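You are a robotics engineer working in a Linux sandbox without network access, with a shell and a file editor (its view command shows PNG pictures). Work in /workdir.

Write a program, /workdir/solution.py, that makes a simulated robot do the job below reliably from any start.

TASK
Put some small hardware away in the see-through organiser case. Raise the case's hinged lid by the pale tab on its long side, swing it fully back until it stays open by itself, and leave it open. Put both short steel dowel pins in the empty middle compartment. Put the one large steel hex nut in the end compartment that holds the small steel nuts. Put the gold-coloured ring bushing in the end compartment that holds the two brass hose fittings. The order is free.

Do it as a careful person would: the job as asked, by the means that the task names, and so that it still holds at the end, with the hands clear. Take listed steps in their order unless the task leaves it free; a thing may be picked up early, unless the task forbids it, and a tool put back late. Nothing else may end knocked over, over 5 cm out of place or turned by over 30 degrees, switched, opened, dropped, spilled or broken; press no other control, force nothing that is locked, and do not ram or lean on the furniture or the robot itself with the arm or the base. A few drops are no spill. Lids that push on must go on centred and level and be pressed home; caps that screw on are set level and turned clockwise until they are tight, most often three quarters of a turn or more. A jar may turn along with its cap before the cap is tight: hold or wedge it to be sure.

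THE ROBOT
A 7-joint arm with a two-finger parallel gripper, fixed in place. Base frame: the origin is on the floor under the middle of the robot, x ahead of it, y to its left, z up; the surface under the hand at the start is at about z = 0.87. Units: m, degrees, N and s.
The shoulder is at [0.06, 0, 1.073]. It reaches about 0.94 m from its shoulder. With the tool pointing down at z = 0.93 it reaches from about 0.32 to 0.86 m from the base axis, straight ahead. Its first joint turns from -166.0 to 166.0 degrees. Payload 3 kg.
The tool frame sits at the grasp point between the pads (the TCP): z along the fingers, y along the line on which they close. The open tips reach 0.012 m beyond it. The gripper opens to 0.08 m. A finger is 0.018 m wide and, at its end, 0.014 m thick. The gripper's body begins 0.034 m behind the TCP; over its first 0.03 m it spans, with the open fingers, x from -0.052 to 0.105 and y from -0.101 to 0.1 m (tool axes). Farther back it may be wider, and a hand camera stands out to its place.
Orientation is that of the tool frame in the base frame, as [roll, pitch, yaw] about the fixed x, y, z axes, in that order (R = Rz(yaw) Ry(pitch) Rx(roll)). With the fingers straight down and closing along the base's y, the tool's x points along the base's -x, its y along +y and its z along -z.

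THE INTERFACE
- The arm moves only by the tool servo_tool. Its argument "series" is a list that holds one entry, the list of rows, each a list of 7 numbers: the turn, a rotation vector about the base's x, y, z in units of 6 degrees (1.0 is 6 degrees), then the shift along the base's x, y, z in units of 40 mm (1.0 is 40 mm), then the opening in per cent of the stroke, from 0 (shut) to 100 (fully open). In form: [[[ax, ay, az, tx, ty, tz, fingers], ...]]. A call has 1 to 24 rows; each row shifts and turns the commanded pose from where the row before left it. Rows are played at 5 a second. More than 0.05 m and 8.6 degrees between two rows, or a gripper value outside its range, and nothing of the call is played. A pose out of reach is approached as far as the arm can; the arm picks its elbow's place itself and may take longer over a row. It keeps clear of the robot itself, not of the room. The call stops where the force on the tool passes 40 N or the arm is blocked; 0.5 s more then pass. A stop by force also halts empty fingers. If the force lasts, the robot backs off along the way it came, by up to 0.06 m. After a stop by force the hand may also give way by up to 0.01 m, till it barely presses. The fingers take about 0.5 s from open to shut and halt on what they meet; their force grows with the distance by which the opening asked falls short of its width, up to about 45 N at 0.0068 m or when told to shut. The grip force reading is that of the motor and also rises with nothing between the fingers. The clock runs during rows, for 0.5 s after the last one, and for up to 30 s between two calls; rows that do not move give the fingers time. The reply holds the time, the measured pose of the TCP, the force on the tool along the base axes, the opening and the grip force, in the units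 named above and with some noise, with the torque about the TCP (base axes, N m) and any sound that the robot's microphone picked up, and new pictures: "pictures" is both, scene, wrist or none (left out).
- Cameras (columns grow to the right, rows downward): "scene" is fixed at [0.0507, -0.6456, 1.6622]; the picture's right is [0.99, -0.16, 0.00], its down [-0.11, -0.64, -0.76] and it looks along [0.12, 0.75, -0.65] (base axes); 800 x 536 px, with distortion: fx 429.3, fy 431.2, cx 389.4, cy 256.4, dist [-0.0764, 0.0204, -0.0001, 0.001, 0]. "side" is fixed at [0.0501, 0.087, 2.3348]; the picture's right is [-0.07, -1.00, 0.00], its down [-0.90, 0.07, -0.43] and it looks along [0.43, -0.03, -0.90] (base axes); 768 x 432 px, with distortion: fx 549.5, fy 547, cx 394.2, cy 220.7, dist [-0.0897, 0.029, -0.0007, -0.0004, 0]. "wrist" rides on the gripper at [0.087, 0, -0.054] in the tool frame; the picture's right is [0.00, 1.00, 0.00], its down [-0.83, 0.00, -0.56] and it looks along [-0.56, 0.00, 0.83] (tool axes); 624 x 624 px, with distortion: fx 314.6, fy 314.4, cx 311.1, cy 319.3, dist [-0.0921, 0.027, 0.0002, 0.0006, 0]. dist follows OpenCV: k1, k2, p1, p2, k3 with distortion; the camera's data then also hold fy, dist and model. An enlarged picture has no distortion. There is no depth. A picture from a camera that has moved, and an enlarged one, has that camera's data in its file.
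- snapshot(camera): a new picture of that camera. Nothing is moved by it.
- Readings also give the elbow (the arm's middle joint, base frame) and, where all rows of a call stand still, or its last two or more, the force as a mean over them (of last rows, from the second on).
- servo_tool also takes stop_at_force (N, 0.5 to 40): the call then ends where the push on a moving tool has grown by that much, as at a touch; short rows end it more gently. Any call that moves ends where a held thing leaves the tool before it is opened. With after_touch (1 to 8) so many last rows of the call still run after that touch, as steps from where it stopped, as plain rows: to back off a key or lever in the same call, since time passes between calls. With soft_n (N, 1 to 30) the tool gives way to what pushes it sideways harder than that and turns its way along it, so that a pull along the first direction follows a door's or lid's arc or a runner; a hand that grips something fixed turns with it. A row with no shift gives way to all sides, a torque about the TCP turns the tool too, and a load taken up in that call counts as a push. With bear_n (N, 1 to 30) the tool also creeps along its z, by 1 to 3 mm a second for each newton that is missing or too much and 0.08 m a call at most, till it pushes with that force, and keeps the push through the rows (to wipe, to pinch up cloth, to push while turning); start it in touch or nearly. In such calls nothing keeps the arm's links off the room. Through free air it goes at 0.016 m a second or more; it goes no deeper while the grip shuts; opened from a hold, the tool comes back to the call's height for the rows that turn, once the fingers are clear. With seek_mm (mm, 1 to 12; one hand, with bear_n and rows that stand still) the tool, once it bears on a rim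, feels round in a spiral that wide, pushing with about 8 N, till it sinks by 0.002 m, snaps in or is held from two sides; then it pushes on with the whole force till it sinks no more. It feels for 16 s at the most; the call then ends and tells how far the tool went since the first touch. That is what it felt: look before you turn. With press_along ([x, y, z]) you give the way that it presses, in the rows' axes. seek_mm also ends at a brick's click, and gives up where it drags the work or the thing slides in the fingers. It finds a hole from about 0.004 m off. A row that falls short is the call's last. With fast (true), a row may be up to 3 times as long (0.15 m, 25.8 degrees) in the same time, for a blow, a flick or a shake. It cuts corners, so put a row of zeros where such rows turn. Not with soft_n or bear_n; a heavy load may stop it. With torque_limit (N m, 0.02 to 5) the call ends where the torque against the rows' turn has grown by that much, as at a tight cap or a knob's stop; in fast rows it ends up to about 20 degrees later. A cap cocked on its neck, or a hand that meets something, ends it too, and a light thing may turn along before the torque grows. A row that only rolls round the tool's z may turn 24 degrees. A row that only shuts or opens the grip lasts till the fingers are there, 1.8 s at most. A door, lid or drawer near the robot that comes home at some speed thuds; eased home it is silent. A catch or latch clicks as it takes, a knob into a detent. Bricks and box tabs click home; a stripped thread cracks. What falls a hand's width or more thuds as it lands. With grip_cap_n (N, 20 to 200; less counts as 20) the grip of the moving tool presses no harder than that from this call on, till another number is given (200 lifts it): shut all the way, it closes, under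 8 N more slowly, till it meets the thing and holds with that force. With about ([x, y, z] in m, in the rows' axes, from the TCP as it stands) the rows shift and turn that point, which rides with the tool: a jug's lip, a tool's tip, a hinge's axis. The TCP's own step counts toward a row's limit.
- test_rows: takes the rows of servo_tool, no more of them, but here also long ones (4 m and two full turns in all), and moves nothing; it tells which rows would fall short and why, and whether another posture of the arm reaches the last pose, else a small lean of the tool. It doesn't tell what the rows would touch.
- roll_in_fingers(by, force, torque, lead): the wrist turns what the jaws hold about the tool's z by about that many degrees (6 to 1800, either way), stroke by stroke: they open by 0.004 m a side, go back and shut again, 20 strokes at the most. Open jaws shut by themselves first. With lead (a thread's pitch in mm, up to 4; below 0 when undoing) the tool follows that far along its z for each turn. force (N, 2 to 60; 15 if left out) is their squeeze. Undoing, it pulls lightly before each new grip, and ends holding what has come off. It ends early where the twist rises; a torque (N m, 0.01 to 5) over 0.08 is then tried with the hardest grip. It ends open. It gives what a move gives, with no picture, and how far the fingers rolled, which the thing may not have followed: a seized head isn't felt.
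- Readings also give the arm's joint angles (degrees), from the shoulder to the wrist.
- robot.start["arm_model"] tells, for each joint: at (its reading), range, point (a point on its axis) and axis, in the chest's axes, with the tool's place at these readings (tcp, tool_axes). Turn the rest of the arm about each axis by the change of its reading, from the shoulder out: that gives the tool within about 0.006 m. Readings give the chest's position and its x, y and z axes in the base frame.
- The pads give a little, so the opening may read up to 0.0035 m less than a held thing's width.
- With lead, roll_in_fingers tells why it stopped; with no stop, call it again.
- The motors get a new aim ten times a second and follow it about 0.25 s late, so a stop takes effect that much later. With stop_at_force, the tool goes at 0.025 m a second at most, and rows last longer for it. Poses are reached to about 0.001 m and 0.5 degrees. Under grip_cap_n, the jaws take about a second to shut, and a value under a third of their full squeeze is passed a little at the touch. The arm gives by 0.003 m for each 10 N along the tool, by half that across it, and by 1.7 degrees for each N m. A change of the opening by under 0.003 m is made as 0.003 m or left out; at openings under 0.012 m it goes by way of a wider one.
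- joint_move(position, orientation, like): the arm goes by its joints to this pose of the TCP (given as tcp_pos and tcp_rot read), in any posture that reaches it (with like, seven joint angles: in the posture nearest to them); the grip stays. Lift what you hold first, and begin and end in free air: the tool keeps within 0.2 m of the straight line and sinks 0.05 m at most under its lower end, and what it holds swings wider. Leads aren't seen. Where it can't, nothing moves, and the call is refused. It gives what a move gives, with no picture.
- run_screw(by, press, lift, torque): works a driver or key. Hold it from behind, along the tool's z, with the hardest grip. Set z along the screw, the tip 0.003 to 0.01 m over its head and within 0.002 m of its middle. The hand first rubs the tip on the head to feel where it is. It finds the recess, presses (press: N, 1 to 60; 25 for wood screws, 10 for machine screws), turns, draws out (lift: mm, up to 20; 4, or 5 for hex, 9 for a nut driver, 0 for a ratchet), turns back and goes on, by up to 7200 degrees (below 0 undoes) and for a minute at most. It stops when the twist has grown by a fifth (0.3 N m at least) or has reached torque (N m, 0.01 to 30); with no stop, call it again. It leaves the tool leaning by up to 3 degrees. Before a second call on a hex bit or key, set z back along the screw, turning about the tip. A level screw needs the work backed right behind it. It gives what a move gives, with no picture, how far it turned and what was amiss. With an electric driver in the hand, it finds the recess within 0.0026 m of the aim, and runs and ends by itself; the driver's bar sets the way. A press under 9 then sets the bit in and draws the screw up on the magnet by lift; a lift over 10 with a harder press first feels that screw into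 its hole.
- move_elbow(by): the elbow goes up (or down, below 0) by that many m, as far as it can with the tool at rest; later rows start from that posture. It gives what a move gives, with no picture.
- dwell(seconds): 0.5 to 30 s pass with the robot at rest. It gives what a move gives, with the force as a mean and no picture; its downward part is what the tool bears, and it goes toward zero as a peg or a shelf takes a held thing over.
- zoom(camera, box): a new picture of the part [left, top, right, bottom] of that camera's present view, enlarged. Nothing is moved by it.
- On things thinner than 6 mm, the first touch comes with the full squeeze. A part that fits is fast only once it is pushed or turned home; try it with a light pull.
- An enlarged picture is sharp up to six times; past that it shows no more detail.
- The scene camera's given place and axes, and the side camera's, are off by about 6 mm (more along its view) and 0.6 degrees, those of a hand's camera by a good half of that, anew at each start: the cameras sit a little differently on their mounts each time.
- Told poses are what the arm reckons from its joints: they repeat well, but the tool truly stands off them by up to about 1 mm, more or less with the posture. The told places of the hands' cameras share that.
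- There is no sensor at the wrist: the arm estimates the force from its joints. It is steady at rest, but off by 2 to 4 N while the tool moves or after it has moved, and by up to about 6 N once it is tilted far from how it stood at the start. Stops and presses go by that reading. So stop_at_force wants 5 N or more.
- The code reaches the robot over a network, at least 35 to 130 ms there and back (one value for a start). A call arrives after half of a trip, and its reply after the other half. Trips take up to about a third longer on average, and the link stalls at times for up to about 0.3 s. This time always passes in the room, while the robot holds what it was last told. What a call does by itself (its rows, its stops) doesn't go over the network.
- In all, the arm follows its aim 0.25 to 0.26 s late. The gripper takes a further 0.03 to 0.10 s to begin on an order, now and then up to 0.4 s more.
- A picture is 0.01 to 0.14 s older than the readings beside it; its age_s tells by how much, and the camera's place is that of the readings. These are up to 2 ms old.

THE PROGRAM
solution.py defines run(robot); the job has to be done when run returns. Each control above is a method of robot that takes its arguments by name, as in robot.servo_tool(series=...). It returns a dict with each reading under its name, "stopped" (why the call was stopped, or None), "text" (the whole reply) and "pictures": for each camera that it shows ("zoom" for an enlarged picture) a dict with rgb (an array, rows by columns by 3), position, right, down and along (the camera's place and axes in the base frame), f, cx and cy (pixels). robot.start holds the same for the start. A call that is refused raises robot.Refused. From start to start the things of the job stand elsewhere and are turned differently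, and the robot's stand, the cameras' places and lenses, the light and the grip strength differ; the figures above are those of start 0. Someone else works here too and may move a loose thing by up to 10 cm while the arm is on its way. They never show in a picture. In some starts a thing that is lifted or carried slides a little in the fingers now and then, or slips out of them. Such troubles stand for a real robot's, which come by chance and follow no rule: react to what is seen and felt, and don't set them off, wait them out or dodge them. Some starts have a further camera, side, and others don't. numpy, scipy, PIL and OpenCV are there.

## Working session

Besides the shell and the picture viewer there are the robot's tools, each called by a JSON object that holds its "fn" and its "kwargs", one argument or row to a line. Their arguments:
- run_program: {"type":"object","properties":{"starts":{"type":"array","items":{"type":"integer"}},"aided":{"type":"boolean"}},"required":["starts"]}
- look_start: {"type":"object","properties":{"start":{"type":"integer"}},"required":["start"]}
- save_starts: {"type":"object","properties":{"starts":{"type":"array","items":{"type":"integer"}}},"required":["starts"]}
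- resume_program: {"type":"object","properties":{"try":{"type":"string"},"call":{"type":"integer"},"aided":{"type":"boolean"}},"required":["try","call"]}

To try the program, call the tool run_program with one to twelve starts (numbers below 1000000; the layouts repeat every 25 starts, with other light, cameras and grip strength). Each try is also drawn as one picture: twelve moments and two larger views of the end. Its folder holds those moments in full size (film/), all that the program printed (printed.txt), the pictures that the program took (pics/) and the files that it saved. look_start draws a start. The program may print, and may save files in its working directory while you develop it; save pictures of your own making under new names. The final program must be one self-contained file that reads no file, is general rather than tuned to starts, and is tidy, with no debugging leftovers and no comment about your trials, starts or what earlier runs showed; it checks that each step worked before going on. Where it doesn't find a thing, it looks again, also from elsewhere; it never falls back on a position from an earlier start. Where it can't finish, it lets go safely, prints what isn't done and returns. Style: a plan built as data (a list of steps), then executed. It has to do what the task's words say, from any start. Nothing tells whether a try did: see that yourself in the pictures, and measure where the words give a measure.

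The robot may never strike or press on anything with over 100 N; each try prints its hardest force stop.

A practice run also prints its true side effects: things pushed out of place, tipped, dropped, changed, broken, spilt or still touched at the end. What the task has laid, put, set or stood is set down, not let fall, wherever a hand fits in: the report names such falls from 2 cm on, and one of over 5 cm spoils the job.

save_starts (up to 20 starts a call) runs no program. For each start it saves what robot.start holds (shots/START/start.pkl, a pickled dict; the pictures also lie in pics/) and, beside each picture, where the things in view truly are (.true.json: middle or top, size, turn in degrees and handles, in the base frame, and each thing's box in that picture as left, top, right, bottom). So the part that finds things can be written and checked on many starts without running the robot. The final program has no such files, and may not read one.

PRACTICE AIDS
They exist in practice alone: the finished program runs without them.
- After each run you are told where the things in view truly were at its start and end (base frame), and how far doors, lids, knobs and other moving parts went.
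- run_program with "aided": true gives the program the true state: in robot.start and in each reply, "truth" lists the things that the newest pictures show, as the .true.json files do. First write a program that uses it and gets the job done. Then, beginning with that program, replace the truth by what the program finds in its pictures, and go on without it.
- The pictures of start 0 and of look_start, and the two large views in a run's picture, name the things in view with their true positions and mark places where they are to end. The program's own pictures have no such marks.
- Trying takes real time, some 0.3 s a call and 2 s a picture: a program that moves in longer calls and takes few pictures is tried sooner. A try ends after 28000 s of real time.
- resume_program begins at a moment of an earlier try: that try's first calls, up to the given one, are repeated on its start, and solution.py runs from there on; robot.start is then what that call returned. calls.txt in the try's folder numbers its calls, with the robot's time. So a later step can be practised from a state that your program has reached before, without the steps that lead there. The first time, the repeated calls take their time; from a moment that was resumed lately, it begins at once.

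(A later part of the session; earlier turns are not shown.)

```bash
cd /workdir; ls; wc -l src/*; cat dev/build.sh; cat src/a_geometry.py src/b_case.py
```

```text
dev
pics
runs
shots
solution.py
src
start0
  208 src/a_geometry.py
  210 src/b_case.py
  219 src/c_parts.py
  160 src/d_arm.py
  359 src/e_job.py
 1156 total
#!/bin/bash
cd /workdir; cat src/[a-e]_*.py > solution.py; [ "$1" = debug ] && cat dev/debug.py >> solution.py; python3 -c "exec(open('solution.py').read())" && wc -l solution.py
"""Open the organiser case by its tab and put two pins, a nut and a bushing into it.

Lengths are in metres and angles in degrees; places are in the robot's base frame.
"""
import re
from collections.abc import Callable
from contextlib import suppress
from dataclasses import dataclass, replace
from itertools import islice, product

import cv2
import numpy as np
from scipy.optimize import least_squares, minimize
from scipy.spatial.transform import Rotation

UP = np.array([0.0, 0.0, 1.0])
BENCH_Z = 0.87
SHOULDER = np.array([0.06, 0.0, 1.073])
STROKE = 0.08
SPIN_RANGE = (-108.0, 198.0)
MOST_STRETCH = 0.712


class Trouble(Exception):
    """A step did not work out."""


class Lost(Trouble):
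    """A thing is not to be found, so trying the step again is of no use."""


# ---------------------------------------------------------------- geometry

def level(angle):
    """The horizontal unit vector at this angle from the base's x."""
    return np.array([np.cos(np.radians(angle)), np.sin(np.radians(angle)), 0.0])


def turn(axis, angle):
    return Rotation.from_rotvec(np.asarray(axis, float) * angle, degrees=True).as_matrix()


def unit(vectors):
    return vectors / np.linalg.norm(vectors, axis=-1, keepdims=True)


def wrap(angle, middle=0.0):
    return (angle - middle + 180.0) % 360.0 - 180.0 + middle


def bearing(point):
    """The direction of a point as seen from the arm's first axis."""
    return np.degrees(np.arctan2(point[1] - SHOULDER[1], point[0] - SHOULDER[0]))


def radius(point):
    return np.hypot(*(point - SHOULDER)[:2])


def at_height(point, z):
    return np.array([point[0], point[1], z])


def around(angle, distance, z):
    return at_height(SHOULDER + distance * level(angle), z)


@dataclass(frozen=True, eq=False)
class Pose:
    """The hand at `place`, fingers down, with the camera looking along `heading`.

    `lean` turns the hand about its closing line, camera up; `roll` turns it about its x.
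    """
    place: np.ndarray
    heading: float
    lean: float = 0.0
    roll: float = 0.0

    @staticmethod
    def measured(reading):
        axes = Rotation.from_euler("xyz", reading["tcp_rot"], degrees=True).as_matrix()
        heading, roll, lean = Rotation.from_matrix(axes * [-1, 1, -1]).as_euler("ZXY", degrees=True)
        return Pose(np.array(reading["tcp_pos"], float), heading, lean, -roll)

    @property
    def axes(self):
        angles = [self.heading, -self.roll, self.lean]
        return Rotation.from_euler("ZXY", angles, degrees=True).as_matrix() * [-1, 1, -1]

    @property
    def spin(self):
        """How far the wrist is turned against the arm, counted within its range."""
        return wrap(self.heading - bearing(self.place), np.mean(SPIN_RANGE))

    @property
    def stretch(self):
        """The distance that the upper arm and the forearm have to span."""
        way = self.axes[:, 2]
        span = self.place - 0.21 * way - SHOULDER
        return np.linalg.norm(span - 0.088 * unit(span - way * (span @ way)))

    def moved(self, shift):
        return replace(self, place=self.place + shift)

    def backed(self, distance):
        return self.moved(-distance * self.axes[:, 2])

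    def backed_to(self, z):
        return self.backed((self.place[2] - z) / self.axes[2, 2])


def swing(start, goal):
    """Poses that lead round the robot from start to goal without overwinding the wrist."""
    first, last = (np.array([bearing(p.place), p.spin, p.lean, p.roll, radius(p.place), p.place[2]])
                   for p in (start, goal))
    count = int(np.abs(last - first)[:4].max() / 14) + 1
    return [Pose(around(angle, distance, z), angle + spin, lean, roll)
            for angle, spin, lean, roll, distance, z in np.linspace(first, last, count + 1)[1:]]


def box_points(*spans, step=0.009):
    """Points on the faces of a box, given by its spans in x, y and z."""
    ticks = [np.linspace(low, high, int(np.ceil((high - low) / step)) + 1) for low, high in spans]
    points = np.stack(np.meshgrid(*ticks), axis=-1).reshape(-1, 3)
    return points[(points[..., None] == np.array(spans)).any(axis=(1, 2))]


def box_distance(points, *spans):
    low, high = np.array(spans).T
    return np.linalg.norm(np.maximum(np.maximum(low - points, points - high), 0), axis=-1)


# The hand without its fingers, in the tool frame: body, connector, camera, its bracket, wrist.
HAND_BODY = np.vstack([
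    box_points((-0.025, 0.025), (-0.101, 0.101), (-0.05, -0.034)),
    box_points((-0.031, 0.031), (-0.101, 0.101), (-0.1, -0.05)),
    box_points((-0.052, -0.031), (-0.035, 0.035), (-0.1, -0.05)),
    box_points((0.073, 0.108), (-0.03, 0.03), (-0.09, -0.053)),
    box_points((0.031, 0.073), (-0.01, 0.01), (-0.1, -0.086)),
    box_points((-0.045, 0.045), (-0.045, 0.045), (-0.29, -0.1), step=0.025)])


def finger_points(gap):
    """Points on both fingers in the tool frame; the fingers thicken toward their roots."""
    points = box_points((-0.009, 0.009), (0.0, 0.014), (-0.034, 0.012), step=0.005)
    points[:, 1] = gap / 2 + points[:, 1] * np.interp(points[:, 2], [-0.034, 0.0], [1.9, 1.0])
    return np.vstack([points, points * [1, -1, 1]])


# ---------------------------------------------------------------- pictures

class View:
    """One picture of the wrist camera, with the means to measure in it.

    `mount` is a shared array: the camera's true offset from its told place (three shifts and
    a rotation vector, in its own axes). It is filled in when the camera is calibrated.
    """

    def __init__(self, picture, mount, gap):
        self.rgb = picture["rgb"].astype(np.float32)
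        self.shade = np.log(self.rgb.mean(axis=2) + 8)
        self.told_place = np.array(picture["position"], float)
        self.told_axes = np.column_stack([picture[k] for k in ("right", "down", "along")])
        self.focal = np.array([picture["f"], picture.get("fy", picture["f"])])
        self.middle = np.array([picture["cx"], picture["cy"]])
        self.dist = picture.get("dist", np.zeros(5))
        self.mount, self.gap = mount, gap

    @property
    def place(self):
        return self.told_place + self.told_axes @ self.mount[:3]

    def project(self, points):
        """Pixels of points, and whether each is in the picture and not behind the hand."""
        axes = self.told_axes @ Rotation.from_rotvec(self.mount[3:]).as_matrix()
        local = (points - self.place) @ axes
        depth = np.maximum(local[..., 2], 1e-6)
        x, y = np.clip(local[..., 0] / depth, -2, 2), np.clip(local[..., 1] / depth, -2, 2)
        k1, k2, p1, p2, k3 = self.dist
        r2 = x * x + y * y
        gain = 1 + r2 * (k1 + r2 * (k2 + r2 * k3))
        pixels = np.stack([x * gain + 2 * p1 * x * y + p2 * (r2 + 2 * x * x),
                           y * gain + 2 * p2 * x * y + p1 * (r2 + 2 * y * y)], axis=-1)
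        pixels = pixels * self.focal + self.middle
        inside = np.all((pixels > 2) & (pixels < np.array(self.shade.shape[::-1]) - 3), axis=-1)
        clear = (y < 0.23) | ((y < 0.72) & (np.abs(x) < (self.gap / 2 - 0.005) / 0.105))
        return pixels, inside & clear & (local[..., 2] > 0.01)

    def sample(self, image, points):
        """Values of an image of this view at a 2-D array of points, and which are seen."""
        pixels, seen = self.project(points)
        values = cv2.remap(image, pixels.astype(np.float32), None, cv2.INTER_LINEAR,
                           borderMode=cv2.BORDER_REPLICATE)
        return values, seen


def grid(centre, half, step, yaw=0.0):
    """A level square of points: rows run along `yaw`, columns to the left of it."""
    ticks = np.arange(-round(half / step), round(half / step) + 1) * step
    return centre + ticks[:, None, None] * level(yaw) + ticks[None, :, None] * level(yaw + 90)


def shifted(image, rows, columns):
    return np.roll(image, (-rows, -columns), axis=(0, 1))


def yellowness(log_colour):
    return (log_colour[..., 0] + log_colour[..., 1]) / 2 - log_colour[..., 2]


# ---------------------------------------------------------------- the case

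CASE_HALF = np.array([0.115, 0.175])     # half its depth and half its length
CASE_HEIGHT = 0.094
FLOOR_HEIGHT = 0.003
WALL = 0.003
HINGE_HEIGHT = 0.097
COMPARTMENT_PITCH = 0.1165
RIM_HALF = np.array([0.1135, 0.1735])    # middle line of the lid's pale rim
RIM_WIDTH = 0.004
RIM_FACE = 0.0035                        # its faces lie this far off the lid's middle plane
TAB_REACH = 0.247                        # from the hinge to the tab's edge
TAB_HALF = 0.05


@dataclass(frozen=True)
class Case:
    """The case: the middle of its foot, the direction from tab to hinge, the lid's angle."""
    foot: np.ndarray
    yaw: float
    lid: float = 0.0

    @property
    def axes(self):
        """Rows: backward (toward the hinge), to the left, up."""
        return np.array([level(self.yaw), level(self.yaw + 90), UP])

    def point(self, back, left, up):
        return self.foot + np.stack(np.broadcast_arrays(back, left, up), axis=-1) @ self.axes

    def local(self, points):
        return (points - self.foot) @ self.axes.T

    def on_lid(self, out, left, off):
        """A point `out` from the hinge and `off` the lid's middle plane, toward its top."""
        cos, sin = np.cos(np.radians(self.lid)), np.sin(np.radians(self.lid))
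        return self.point(CASE_HALF[0] - out * cos + off * sin, left,
                          HINGE_HEIGHT + out * sin + off * cos)

    def covers(self, point, margin=0.0):
        return bool(np.all(np.abs(self.local(point)[:2]) < CASE_HALF + margin))

    def clearance(self, points):
        """The least distance from these points to the walls, the dividers and the lid."""
        depth, length = CASE_HALF
        local, high = self.local(points), (0.0, CASE_HEIGHT)
        folded = np.abs(local) * [1, 1, 0] + local * UP
        lid_axes = np.array([self.on_lid(*way) - self.on_lid(0, 0, 0) for way in np.eye(3)])
        on_lid = (points - self.on_lid(0, 0, 0)) @ lid_axes.T
        return min(each.min() for each in (
            box_distance(folded, (depth - WALL, depth), (0, length), high),
            box_distance(folded, (0, depth), (length - WALL, length), high),
            box_distance(folded, (0, depth), COMPARTMENT_PITCH / 2 + np.array([-WALL, WALL]) / 2, high),
            box_distance(on_lid, (0, TAB_REACH), (-length, length), (-0.004, 0.004))))

    def hides(self, eye, spot):
        """Whether the line of sight to a spot passes through a wall or the lid."""
        return self.clearance(np.linspace(spot + 0.008 * UP, eye, 200)) < 0.002

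    def rim(self):
        """Points along the upper face of the lid's rim, side by side, and its way at each."""
        depth, length = RIM_HALF
        run = np.linspace(-0.94, 0.94, 30)
        beside_tab = np.sign(run) * np.interp(np.abs(run), [0, 1], [TAB_HALF + 0.005, length])
        sides = [(-depth, run * length), (depth, beside_tab), (run * depth, length), (run * depth, -length)]
        face = RIM_FACE if self.lid < 90 else -RIM_FACE
        lines = [self.on_lid(CASE_HALF[0] + out, left, face) for out, left in sides]
        ways = [np.broadcast_to(unit(line[-1] - line[0]), line.shape) for line in lines]
        return np.vstack(lines), np.vstack(ways)


def search_case(view):
    """The best match for the shut lid's rim and tab in a picture: (share of rim seen, case)."""
    step = 0.002
    centre = at_height(around(bearing(view.place), 0.55, 0), BENCH_Z + HINGE_HEIGHT + RIM_FACE)
    shade, seen = view.sample(cv2.GaussianBlur(view.shade, (0, 0), 0.7), grid(centre, 0.56, step))
    size = len(shade)
    depth, length = np.round(RIM_HALF / step).astype(int)
    best = (-1.0, None, None)
    for yaw in np.arange(0, 180, 2.0):
        spin = cv2.getRotationMatrix2D((size // 2, size // 2), -yaw, 1)
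        image = cv2.warpAffine(shade, spin, (size, size), borderMode=cv2.BORDER_REPLICATE)
        valid = cv2.warpAffine(seen.astype(np.uint8), spin, (size, size))
        score = 0
        for (rows, columns), extent, apart in (((1, 0), length, depth), ((0, 1), depth, length)):
            smooth = cv2.blur(image, (1 + 4 * rows, 1 + 4 * columns))
            ridge = smooth - np.maximum(shifted(smooth, 3 * rows, 3 * columns),
                                        shifted(smooth, -3 * rows, -3 * columns))
            ridge = cv2.dilate(np.clip(ridge / 0.06 - 0.4, 0, 1) * valid,
                               np.ones((1 + 4 * rows, 1 + 4 * columns)))
            line = cv2.blur(ridge, (1 + 2 * extent * rows, 1 + 2 * extent * columns),
                            borderType=cv2.BORDER_CONSTANT)
            score += sum(shifted(line, k * rows, k * columns) for k in (apart, -apart)) / 4
        _, top, _, (column, row) = cv2.minMaxLoc(score)
        if top > best[0]:
            offset = (row - size // 2) * level(yaw) + (column - size // 2) * level(yaw + 90)
            best = (top, at_height(centre + offset * step, BENCH_Z), yaw)
    share, foot, yaw = best
    case = fit_case([view], Case(foot, yaw), [0.02, 0.02, 0, 3, 0, 0, 0])
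    return share, max((case, replace(case, yaw=case.yaw - 180)), key=lambda c: tab_contrast(view, c))


def tab_contrast(view, case):
    """How much paler the place of the tab is than what lies just beyond it and beside it."""
    left = np.linspace(-0.8, 0.8, 12)[None, :] * TAB_HALF
    on, beyond, right_of, left_of = (
        np.median(view.sample(view.shade, case.on_lid(TAB_REACH + out, left + aside, RIM_FACE))[0])
        for out, aside in ((-0.007, 0), (0.012, 0), (-0.007, -0.11), (-0.007, 0.11)))
    return on - np.median([beyond, right_of, left_of])


def rim_profiles(view, case, offsets):
    """How much the picture looks like the rim at these offsets across it, point by point.

    Returns the strengths, the places that they belong to, and which rim points are in view.
    """
    points, ways = case.rim()
    across = unit(np.cross(ways, points - view.place))
    places = points[:, None] + offsets[None, :, None] * across[:, None]
    smooth = cv2.GaussianBlur(view.shade, (0, 0), 0.6)

    def strip(aside):
        return np.mean([view.sample(smooth, places + (aside * across + k * ways)[:, None])[0]
                        for k in (-0.003, -0.001, 0.001, 0.003)], axis=0)

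    rise = strip(-0.25 * RIM_WIDTH) - strip(-RIM_WIDTH)
    fall = strip(0.25 * RIM_WIDTH) - strip(RIM_WIDTH)
    strength = np.sqrt(np.maximum(rise, 0) * np.maximum(fall, 0))
    return strength, places, view.project(places)[1].all(axis=1)


def by_sides(shown, seen):
    """The mean of `shown` over the rim points in view, with each side counting alike."""
    shown, seen = (each.reshape(*each.shape[:-1], 4, -1).sum(axis=-1) for each in (shown * seen, seen))
    counted = seen >= 6
    return np.sum(counted * shown / np.maximum(seen, 1), axis=-1) / np.maximum(counted.sum(axis=-1), 3)


def rim_share(view, case):
    """The share of the rim that the picture shows where the model has it."""
    strength, _, seen = rim_profiles(view, case, np.linspace(-0.002, 0.002, 5))
    return by_sides(strength.max(axis=1) > 0.04, seen)


def fit_case(views, case, freedom, reaches=(0.012, 0.005, 0.003)):
    """Move the case's model, and the camera's mount, until the rim lies on the pictures.

    `freedom` tells how far each unknown may plausibly be off: x, y, z, yaw, the lid's angle,
    then the mount's shift and its turn. Zero holds an unknown fast.
    """
    scale = np.repeat(freedom, [1, 1, 1, 1, 1, 3, 3]) * np.r_[np.ones(8), np.radians([1, 1, 1])]
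    mount = views[0].mount
    first_mount = mount.copy()

    def adopt(unknowns):
        change = unknowns * scale
        mount[:] = first_mount + change[5:]
        return Case(case.foot + change[:3], case.yaw + change[3], case.lid + change[4])

    def misses(unknowns, marks):
        points, ways = adopt(unknowns).rim()
        errors = []
        for view, found, pixels in marks:
            here = view.project(points[found])[0]
            way = unit(view.project(points[found] + 0.002 * ways[found])[0] - here)
            errors.append((pixels - here)[:, 0] * way[:, 1] - (pixels - here)[:, 1] * way[:, 0])
        errors = np.concatenate(errors) / 0.7
        return np.r_[np.sign(errors) * np.sqrt(np.log1p(errors ** 2)), unknowns]

    unknowns = np.zeros(len(scale))
    for reach in reaches:
        marks = []
        for view in views:
            offsets = np.arange(-reach, reach + 1e-6, 0.00025)
            strength, places, seen = rim_profiles(view, adopt(unknowns), offsets)
            found = np.flatnonzero(seen & (strength.max(axis=1) > 0.04))
            peaks = places[found, strength[found].argmax(axis=1)]
            marks.append((view, found, view.project(peaks)[0]))
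        unknowns = least_squares(misses, unknowns, args=(marks,), max_nfev=25).x
    return adopt(unknowns)


def follow_case(view, case):
    """The case as this picture shows it now, with its lid's angle; None if it is not made out."""
    pale = cv2.morphologyEx(cv2.GaussianBlur(view.shade, (0, 0), 0.7), cv2.MORPH_TOPHAT, np.ones((9, 9)))
    pale = cv2.GaussianBlur(cv2.dilate(np.clip(pale / 0.15 - 0.3, 0, 1), np.ones((3, 3))), (0, 0), 1.5)

    def best_shift(guess, shifts):
        scores = by_sides(*view.sample(pale, guess.rim()[0] + shifts[:, None]))
        return scores.max(), replace(guess, foot=guess.foot + shifts[scores.argmax()])

    in_place = ((replace(case, lid=lid), np.zeros((1, 3))) for lid in np.arange(0, 151, 1.5))
    far_and_wide = grid(np.zeros(3), 0.11, 0.005).reshape(-1, 3)
    displaced = ((replace(case, yaw=case.yaw + yaw), far_and_wide) for yaw in np.arange(-30, 31, 2))
    for search in (in_place, displaced):
        ranked = sorted((best_shift(*each) for each in search), key=lambda pair: -pair[0])
        fits = [fit_case([view], guess, [0.01, 0.01, 0, 2, 3, 0, 0]) for _, guess in ranked[:3]]
        found = max(fits, key=lambda fit: rim_share(view, fit))
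        if rim_share(view, found) > 0.7:
            return found
    return None


def brass_seen(view, case, left):
    """How much of an end compartment's floor is covered by something yellow."""
    back, aside = np.mgrid[-0.11:0.11:0.002, -0.052:0.052:0.002]
    yellow, seen = view.sample(yellowness(np.log(view.rgb + 8)), case.point(back, left + aside, 0.012))
    return np.mean((yellow - np.median(yellow) > 0.3) & seen)
```

```bash
cd /workdir; cat src/c_parts.py src/d_arm.py
```

```text
# ---------------------------------------------------------------- the loose parts

@dataclass(frozen=True)
class Kind:
    """A prism with a bore; the radii go to its corners."""
    name: str
    sides: int
    radius: float
    bore: float
    length: float
    golden: bool = False

    @property
    def width(self):
        return 2 * self.radius * np.cos(np.pi / self.sides)


PIN = Kind("dowel pin", 24, 0.006, 0.0, 0.045)
NUT = Kind("hex nut", 6, 0.011, 0.0055, 0.010)
BUSHING = Kind("ring bushing", 24, 0.014, 0.0095, 0.025, golden=True)

# How each may rest: its kind, whether its axis lies level, the yaws to try, and the handicap
# of a posture that it takes only after a fall.
POSTURES = [(PIN, True, range(0, 180, 5), 0.0), (NUT, False, range(0, 60, 10), 0.0), (BUSHING, False, [0], 0.0),
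            (NUT, True, range(0, 180, 10), 0.1), (BUSHING, True, range(0, 180, 10), 0.08)]
FAIR_MATCH, GOOD_MATCH = 0.22, 0.3


@dataclass(frozen=True, eq=False)
class Part:
    """A part at rest. `yaw` is the way of its axis if it lies, else that of a corner."""
    kind: Kind
    foot: np.ndarray
    yaw: float
    lying: bool
    match: float = 0.0

    @property
    def height(self):
        return self.kind.width if self.lying else self.kind.length

    @property
    def centre(self):
        return self.foot + UP * self.height / 2

    @property
    def axis(self):
        return level(self.yaw) if self.lying else UP

    def lies_like(self, other):
        """Whether a grasp chosen for the other would do for this one, with a small shift."""
        folds = 2 if self.lying else self.kind.sides
        return (self.lying == other.lying and np.linalg.norm(self.foot - other.foot) < 0.008
                and abs(wrap((self.yaw - other.yaw) * folds)) < 12 * folds)

    def ring(self, size, end):
        """The corners of a polygon of this radius on one end (+1 or -1) of the part."""
        first = level(self.yaw + 90 * self.lying)
        angles = np.linspace(0, 2 * np.pi, self.kind.sides, endpoint=False)[:, None]
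        spokes = np.cos(angles) * first + np.sin(angles) * np.cross(self.axis, first)
        return self.centre + end * self.axis * self.kind.length / 2 + size * spokes

    def corners(self):
        return np.vstack([self.ring(self.kind.radius, end) for end in (1, -1)])


def along_outline(polygon, count):
    """Evenly spread points on a closed 2-D polygon, and the outline's normal at each."""
    sides = np.roll(polygon, -1, axis=0) - polygon
    ends = np.cumsum(np.linalg.norm(sides, axis=1))
    run = (np.arange(count) + 0.5) / count * ends[-1]
    index = np.searchsorted(ends, run)
    ways = unit(sides[index])
    points = polygon[index] + sides[index] - ways * (ends[index] - run)[:, None]
    normals = ways[:, ::-1] * [1, -1]
    return points, normals * np.sign(np.sum(normals * (points - points.mean(axis=0))))


class Patch:
    """A close view of one spot, redrawn on a level plane, in which parts are matched by edges."""
    STEP, HALF = 0.00025, 0.06

    def __init__(self, view, spot):
        self.eye, self.spot = view.place, spot
        self.middle = spot + 0.008 * UP
        points = grid(self.middle, self.HALF, self.STEP)
        self.colour = view.sample(np.log(view.rgb + 8), points)[0]
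        shade, seen = view.sample(view.shade, points)
        detail = cv2.GaussianBlur(shade, (0, 0), 1.3) - cv2.GaussianBlur(shade, (0, 0), 3.0)
        rows, columns = np.gradient(detail)
        power = rows ** 2 + columns ** 2
        floor = max(3 * np.median(power), 0.003 ** 2)
        ways = np.dstack([rows ** 2 - columns ** 2, 2 * rows * columns]) * (seen / (power + floor))[..., None]
        ways = cv2.GaussianBlur(ways, (0, 0), 1.5)
        self.edges = np.dstack([ways, np.linalg.norm(ways, axis=2)]).astype(np.float32)

    def pixels(self, points):
        rays = points - self.eye
        flat = self.eye + rays * ((self.middle - self.eye)[2] / rays[:, 2:])
        return (flat - self.middle)[:, :2] / self.STEP + len(self.edges) // 2

    def outline(self, part):
        return cv2.convexHull(self.pixels(part.corners()).astype(np.float32))[:, 0].astype(float)

    def template(self, part):
        """Pixels, and weights on the edge channels: edges on the part, calm around it."""
        facing = unit(self.eye - part.centre) @ part.axis
        lines = [along_outline(self.outline(part), 60)]
        if part.kind.bore and abs(facing) > 0.3:
            lines += [along_outline(self.pixels(part.ring(size, np.sign(facing))), 40)
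                      for size in (part.kind.radius, part.kind.bore)]
        if part.kind is PIN:
            run, aside = np.linspace(-0.021, 0.021, 12)[:, None], level(part.yaw + 90)
            up = unit(np.cross(part.axis, np.cross(self.eye - part.centre, part.axis)))
            for angle in (-40, -13, 13, 40):
                stripe = part.centre + PIN.radius * turn(part.axis, angle) @ up + run * part.axis
                lines.append((self.pixels(stripe), np.tile(aside[:2], (len(run), 1))))
        points, normals = (np.vstack(each) for each in zip(*lines))
        across, along = normals.T
        weights = np.column_stack([across ** 2 - along ** 2, 2 * across * along, 0 * along])
        around_it = np.vstack([lines[0][0] + lines[0][1] * aside / self.STEP
                               for aside in (0.002, 0.004)])
        calm = np.tile([0, 0, -0.7 / len(around_it)], (len(around_it), 1))
        return np.vstack([points, around_it]), np.vstack([weights / len(weights), calm])

    def edges_at(self, pixels):
        return cv2.remap(self.edges, pixels[..., ::-1].astype(np.float32), None, cv2.INTER_LINEAR)

    def match(self, part):
        points, weights = self.template(part)
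        return float(np.sum(self.edges_at(points[None]) * weights))

    def slide(self, part, reach):
        """The part, moved by up to `reach` to where it matches best."""
        points, weights = self.template(part)
        span = round(reach / self.STEP)
        windows = np.lib.stride_tricks.sliding_window_view(self.edges, (2 * span + 1,) * 2, (0, 1))
        rows, columns = np.clip(np.round(points).astype(int) - span, 0, len(windows) - 1).T
        scores = np.tensordot(weights, windows[..., ::2, ::2][rows, columns], 2)
        shift = (2 * np.array(np.unravel_index(scores.argmax(), scores.shape)) - span) * self.STEP
        return replace(part, foot=part.foot + np.r_[shift, 0], match=float(scores.max()))

    def polish(self, part):
        def moved(change):
            return replace(part, foot=part.foot + np.r_[change[:2], 0] * 0.001, yaw=part.yaw + 3 * change[2])

        best = minimize(lambda change: -self.match(moved(change)), np.zeros(3), method="Nelder-Mead",
                        options=dict(initial_simplex=0.6 * np.eye(4, 3), xatol=0.05, fatol=0.002))
        return replace(moved(best.x), match=-best.fun)

    def goldness(self, part):
        """How much yellower the part's place is than the patch as a whole."""
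        yellow = yellowness(self.colour)
        inside = np.zeros(yellow.shape, np.uint8)
        cv2.fillConvexPoly(inside, np.round(self.outline(part)[:, ::-1]).astype(np.int32), 1)
        return np.percentile(yellow[inside > 0], 60) - np.median(yellow) if inside.any() else 0.0

    def overrun(self, part):
        """A penalty for lines that go on past a lying part's ends, as those of a rod or a rim do."""
        way = part.axis[:2]
        outline = self.outline(part)
        middle = outline.mean(axis=0)
        across = np.ptp(outline @ (way[::-1] * [1, -1]))
        lengthwise = np.array([way[1] ** 2 - way[0] ** 2, -2 * way[0] * way[1], 0])
        ends = []
        for out in (way, -way):
            ahead = np.max((outline - middle) @ out) + np.array([0.003, 0.0045, 0.006]) / self.STEP
            aside = np.linspace(-0.5, 0.5, 15) * across
            points = middle + ahead[:, None, None] * out + aside[:, None] * (way[::-1] * [1, -1])
            ends.append(np.sort(np.mean(self.edges_at(points) @ lengthwise, axis=0))[-6:].mean())
        return np.maximum(np.sort(ends) - 0.3, 0) @ [0.5, 0.25]

    def guesses(self, reach=0.018):
        """The best fit of each posture that has the right colour, best first."""
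        fits = []
        for kind, lying, yaws, handicap in POSTURES:
            tries = [self.slide(Part(kind, self.spot, yaw, lying), reach) for yaw in yaws]
            part = max((self.polish(each) for each in sorted(tries, key=lambda p: -p.match)[:2]),
                       key=lambda p: p.match)
            if (self.goldness(part) > 0.35) == kind.golden:
                fits.append(replace(part, match=part.match - handicap - lying * self.overrun(part)))
        return sorted(fits, key=lambda p: -p.match)


def bare_ground(view):
    """A mask of the picture's wide, plain, grey areas: there nothing stands in the line of sight."""
    smooth = cv2.GaussianBlur(np.log(view.rgb + 8), (0, 0), 1.2)
    steep = np.hypot(*np.gradient(smooth.mean(axis=2)))
    tint = cv2.GaussianBlur(smooth - smooth.mean(axis=2, keepdims=True), (0, 0), 1.0)
    usual = np.median(tint[:len(tint) * 6 // 10], axis=(0, 1))
    plain = (steep < 0.022) & (np.linalg.norm(tint - usual, axis=2) < 0.1)
    plain = cv2.morphologyEx(plain.astype(np.uint8), cv2.MORPH_OPEN, np.ones((3, 3)))
    _, labels, stats, _ = cv2.connectedComponentsWithStats(plain, connectivity=4)
    wide = (plain > 0) & (stats[labels, cv2.CC_STAT_AREA] > 6000)
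    return cv2.morphologyEx(wide.astype(np.float32), cv2.MORPH_CLOSE, np.ones((7, 7)))


def disc(size):
    return cv2.getStructuringElement(cv2.MORPH_ELLIPSE, (size, size))


def specks(view, centre, half):
    """Spots on the level of `centre` where something small lies on plain ground: (weight, spot)."""
    step = 0.001
    points = grid(centre + 0.008 * UP, half, step)
    colour, seen = view.sample(cv2.GaussianBlur(np.log(view.rgb + 8), (0, 0), 0.7), points)
    bare = view.sample(bare_ground(view), points)[0] * seen
    shade = colour.mean(axis=2)
    yellow = yellowness(colour)
    small = sum(cv2.morphologyEx(image, how, disc(size)) for image, how, size in (
        (shade, cv2.MORPH_TOPHAT, 15), (shade, cv2.MORPH_BLACKHAT, 19), (yellow, cv2.MORPH_TOPHAT, 35)))
    collar = disc(77).astype(np.float32) - np.pad(disc(65), 6)
    alone = cv2.filter2D(bare, -1, collar) / np.maximum(cv2.filter2D(seen.astype(np.float32), -1, collar), 600)
    stands_out = cv2.GaussianBlur(np.clip(small - np.median(small[seen]), 0, 0.6) * (1 - bare) * seen, (0, 0), 6)
    weight = stands_out * alone ** 2
    peaks = (weight == cv2.dilate(weight, disc(41))) & (weight > 0.01) & seen
    return sorted(zip(weight[peaks], points[peaks] - 0.008 * UP), key=lambda pair: -pair[0])


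# ---------------------------------------------------------------- the arm

class Arm:
    """Moves the hand through poses and takes its pictures."""

    def __init__(self, robot):
        self.robot, self.reading = robot, robot.start
        self.opening = STROKE
        self.mount = np.zeros(6)

    @property
    def pose(self):
        return Pose.measured(self.reading)

    @property
    def gap(self):
        return self.reading["finger_gap"]

    def rows(self, path, step, twist_step, openings=None):
        rows, last = [], self.pose
        for pose, opening in zip(path, openings or [self.opening] * len(path)):
            shift = pose.place - last.place
            twist = Rotation.from_matrix(pose.axes @ last.axes.T).as_rotvec(degrees=True)
            count = int(max(np.linalg.norm(shift) / step, np.linalg.norm(twist) / twist_step)) + 1
            rows += [np.r_[twist / count / 6, shift / count / 0.04, opening / STROKE * 100].tolist()] * count
            last = pose
        return rows

    def play(self, rows, **options):
        """Play rows; returns why they were stopped, or None."""
        for first in range(0, len(rows), 24):
            self.reading = self.robot.servo_tool(series=[rows[first:first + 24]], **options)
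            if self.reading["stopped"]:
                return self.reading["stopped"]
        return None

    def follow(self, path, step=0.04, twist_step=7.0, openings=None, **options):
        """Go through these poses; it is Trouble not to arrive at the last."""
        stopped = self.play(self.rows(path, step, twist_step, openings), **options)
        if openings:
            self.opening = openings[-1]
        if stopped:
            raise Trouble(stopped)
        askew = Rotation.from_matrix(path[-1].axes @ self.pose.axes.T).magnitude()
        if np.linalg.norm(path[-1].place - self.pose.place) > 0.006 or askew > np.radians(4):
            raise Trouble("the arm fell short of a pose")

    def feel(self, pose, step):
        """Go gently toward a pose; tells whether the hand met something on the way."""
        return self.play(self.rows([pose], step, 3.0), stop_at_force=7) is not None

    def travel(self, goal):
        """Go to a pose above the bench; for a wide swing the hand is drawn in and up first."""
        stops = [self.pose, goal]
        if abs(goal.spin - self.pose.spin) > 25 or abs(bearing(goal.place) - bearing(self.pose.place)) > 10:
            stops[1:1] = [replace(stop, place=around(bearing(stop.place), np.clip(radius(stop.place), 0.36, 0.55),
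                                                     max(stop.place[2], BENCH_Z + 0.21))) for stop in stops]
        self.follow([pose for start, end in zip(stops, stops[1:]) for pose in swing(start, end)])

    def reaches(self, path):
        """Whether the arm can pass through these poses once it has swung to the first."""
        lead = swing(self.pose, path[0])
        lead = lead[:-1][::len(lead) // 8 + 1]
        reply = self.robot.test_rows(series=[self.rows(lead + path, np.inf, np.inf)])
        short = re.findall(r"\d+", reply.get("would fall short", "").split("(")[0])
        return all(int(row) <= len(lead) for row in short)

    def grip(self, opening):
        self.opening = float(np.clip(opening, 0, STROKE))
        self.play([[0.0] * 6 + [self.opening / STROKE * 100]])

    def look(self, pose=None):
        """A picture from this pose, or from where the hand is."""
        if pose:
            self.travel(pose)
        self.play([[0.0] * 6 + [self.opening / STROKE * 100]], pictures="wrist")
        return View(self.reading["pictures"]["wrist"], self.mount, self.gap)

    def enlarge(self, view, spot):
        """A close view of a spot in the view that the hand has now."""
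        pixels = view.project(grid(spot + 0.008 * UP, 0.045, 0.045).reshape(-1, 3))[0]
        low, high = pixels.min(axis=0), pixels.max(axis=0)
        size = int(np.clip((high - low).max(), 80, min(view.shade.shape)))
        left, top = np.clip((low + high - size) / 2, 0, np.array(view.shade.shape[::-1]) - size).astype(int)
        reply = self.robot.zoom(camera="wrist", box=[int(left), int(top), int(left + size), int(top + size)])
        return Patch(View(reply["pictures"]["zoom"], self.mount, self.gap), spot)


# ---------------------------------------------------------------- choosing a grasp

CARRY_Z = BENCH_Z + 0.13      # the fingertips clear the case's walls
TIP_ROOM = 0.002              # between the fingertips and the ground when they close
BACK_ROOM = 0.26              # behind the case's middle; beyond it are shelves and bags


@dataclass(frozen=True, eq=False)
class Grasp:
    pose: Pose
    opening: float
    width: float              # of the part, once it is held


def closing_lines(part):
    """The ways to close on a part: (direction, how awkward it is, the part's width when held)."""
    kind = part.kind
    if part.lying:
        across = [(part.yaw + 90 + askew, (askew / 25) ** 2, kind.width) for askew in range(-40, 41, 10)]
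        return across + [(part.yaw + askew, 0.8 + (askew / 12) ** 2, kind.length) for askew in (-8, 0, 8)]
    if kind is NUT:
        return [(part.yaw + flat + askew, (askew / 20) ** 2, kind.width)
                for flat in (30, 90, 150) for askew in (-15, 0, 15)]
    return [(direction, 0.0, kind.width) for direction in range(0, 180, 10)]


def grasp_pose(part, heading, lean):
    """The pose with the pads on the part and their lowest corner just off the ground.

    A pin is taken a little off its middle, so that two of them find room end to end.
    """
    axes = Pose(part.foot, heading, lean).axes
    lowest = np.min(finger_points(0) @ axes[2])
    aim = part.foot + 0.004 * (part.kind is PIN) * (part.axis @ level(heading)) * part.axis
    return Pose(at_height(aim - 0.004 * axes[:, 2], part.foot[2] + TIP_ROOM - lowest), heading, lean)


def rank_grasps(part, view, case):
    """The grasps of a part that clear the case, those with most room and least strain first."""
    free = bare_ground(view)
    own = cv2.convexHull(np.round(view.project(part.corners())[0]).astype(np.int32))
    cv2.polylines(cv2.fillConvexPoly(free, own, 1.0), [own], True, 1.0, 13)

    def doubt(points):
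        """How much of what is low among these points is not seen to be in free air."""
        shown, seen = view.sample(free, points[None])
        low = np.interp(points[:, 2] - part.foot[2], [0.025, 0.05, 0.2], [1.0, 0.03, 0.0])
        return np.sum((1 - shown[0] * seen[0]) * low)

    ranked = []
    for (direction, awkward, width), flip, lean in product(
            closing_lines(part), (90, -90), (0, 10, 20, 30, 40, -10, -20)):
        pose = grasp_pose(part, direction + flip, lean)
        entry = pose.backed_to(CARRY_Z)
        stretch = max(pose.stretch, entry.stretch)
        if stretch > MOST_STRETCH or not all(SPIN_RANGE[0] < p.spin < SPIN_RANGE[1] for p in (pose, entry)):
            continue
        opening = min(np.ptp(part.corners() @ level(direction)) + 0.018, STROKE)
        fingers, body = (pose.place + points @ pose.axes.T for points in (finger_points(opening), HAND_BODY))
        swept = np.vstack([np.vstack([fingers, body]) + share * (entry.place - pose.place)
                           for share in (0, 0.3, 0.6, 1)])
        room = case.clearance(swept)
        if room < 0.004:
            continue
        cost = (awkward + (lean / (30 if lean > 0 else 15)) ** 2 + 0.5 * ((pose.spin - 45) / 150) ** 4
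                + max(0, (stretch - 0.67) / 0.035) ** 2 + 3 * max(0, 1 - room / 0.02) ** 2
                + 40 * max(0, case.local(swept)[:, 0].max() - BACK_ROOM)
                + 0.1 * doubt(fingers) + 0.05 * doubt(body))
        ranked.append((cost, Grasp(pose, opening, width)))
    return [grasp for _, grasp in sorted(ranked, key=lambda pair: pair[0])]
```

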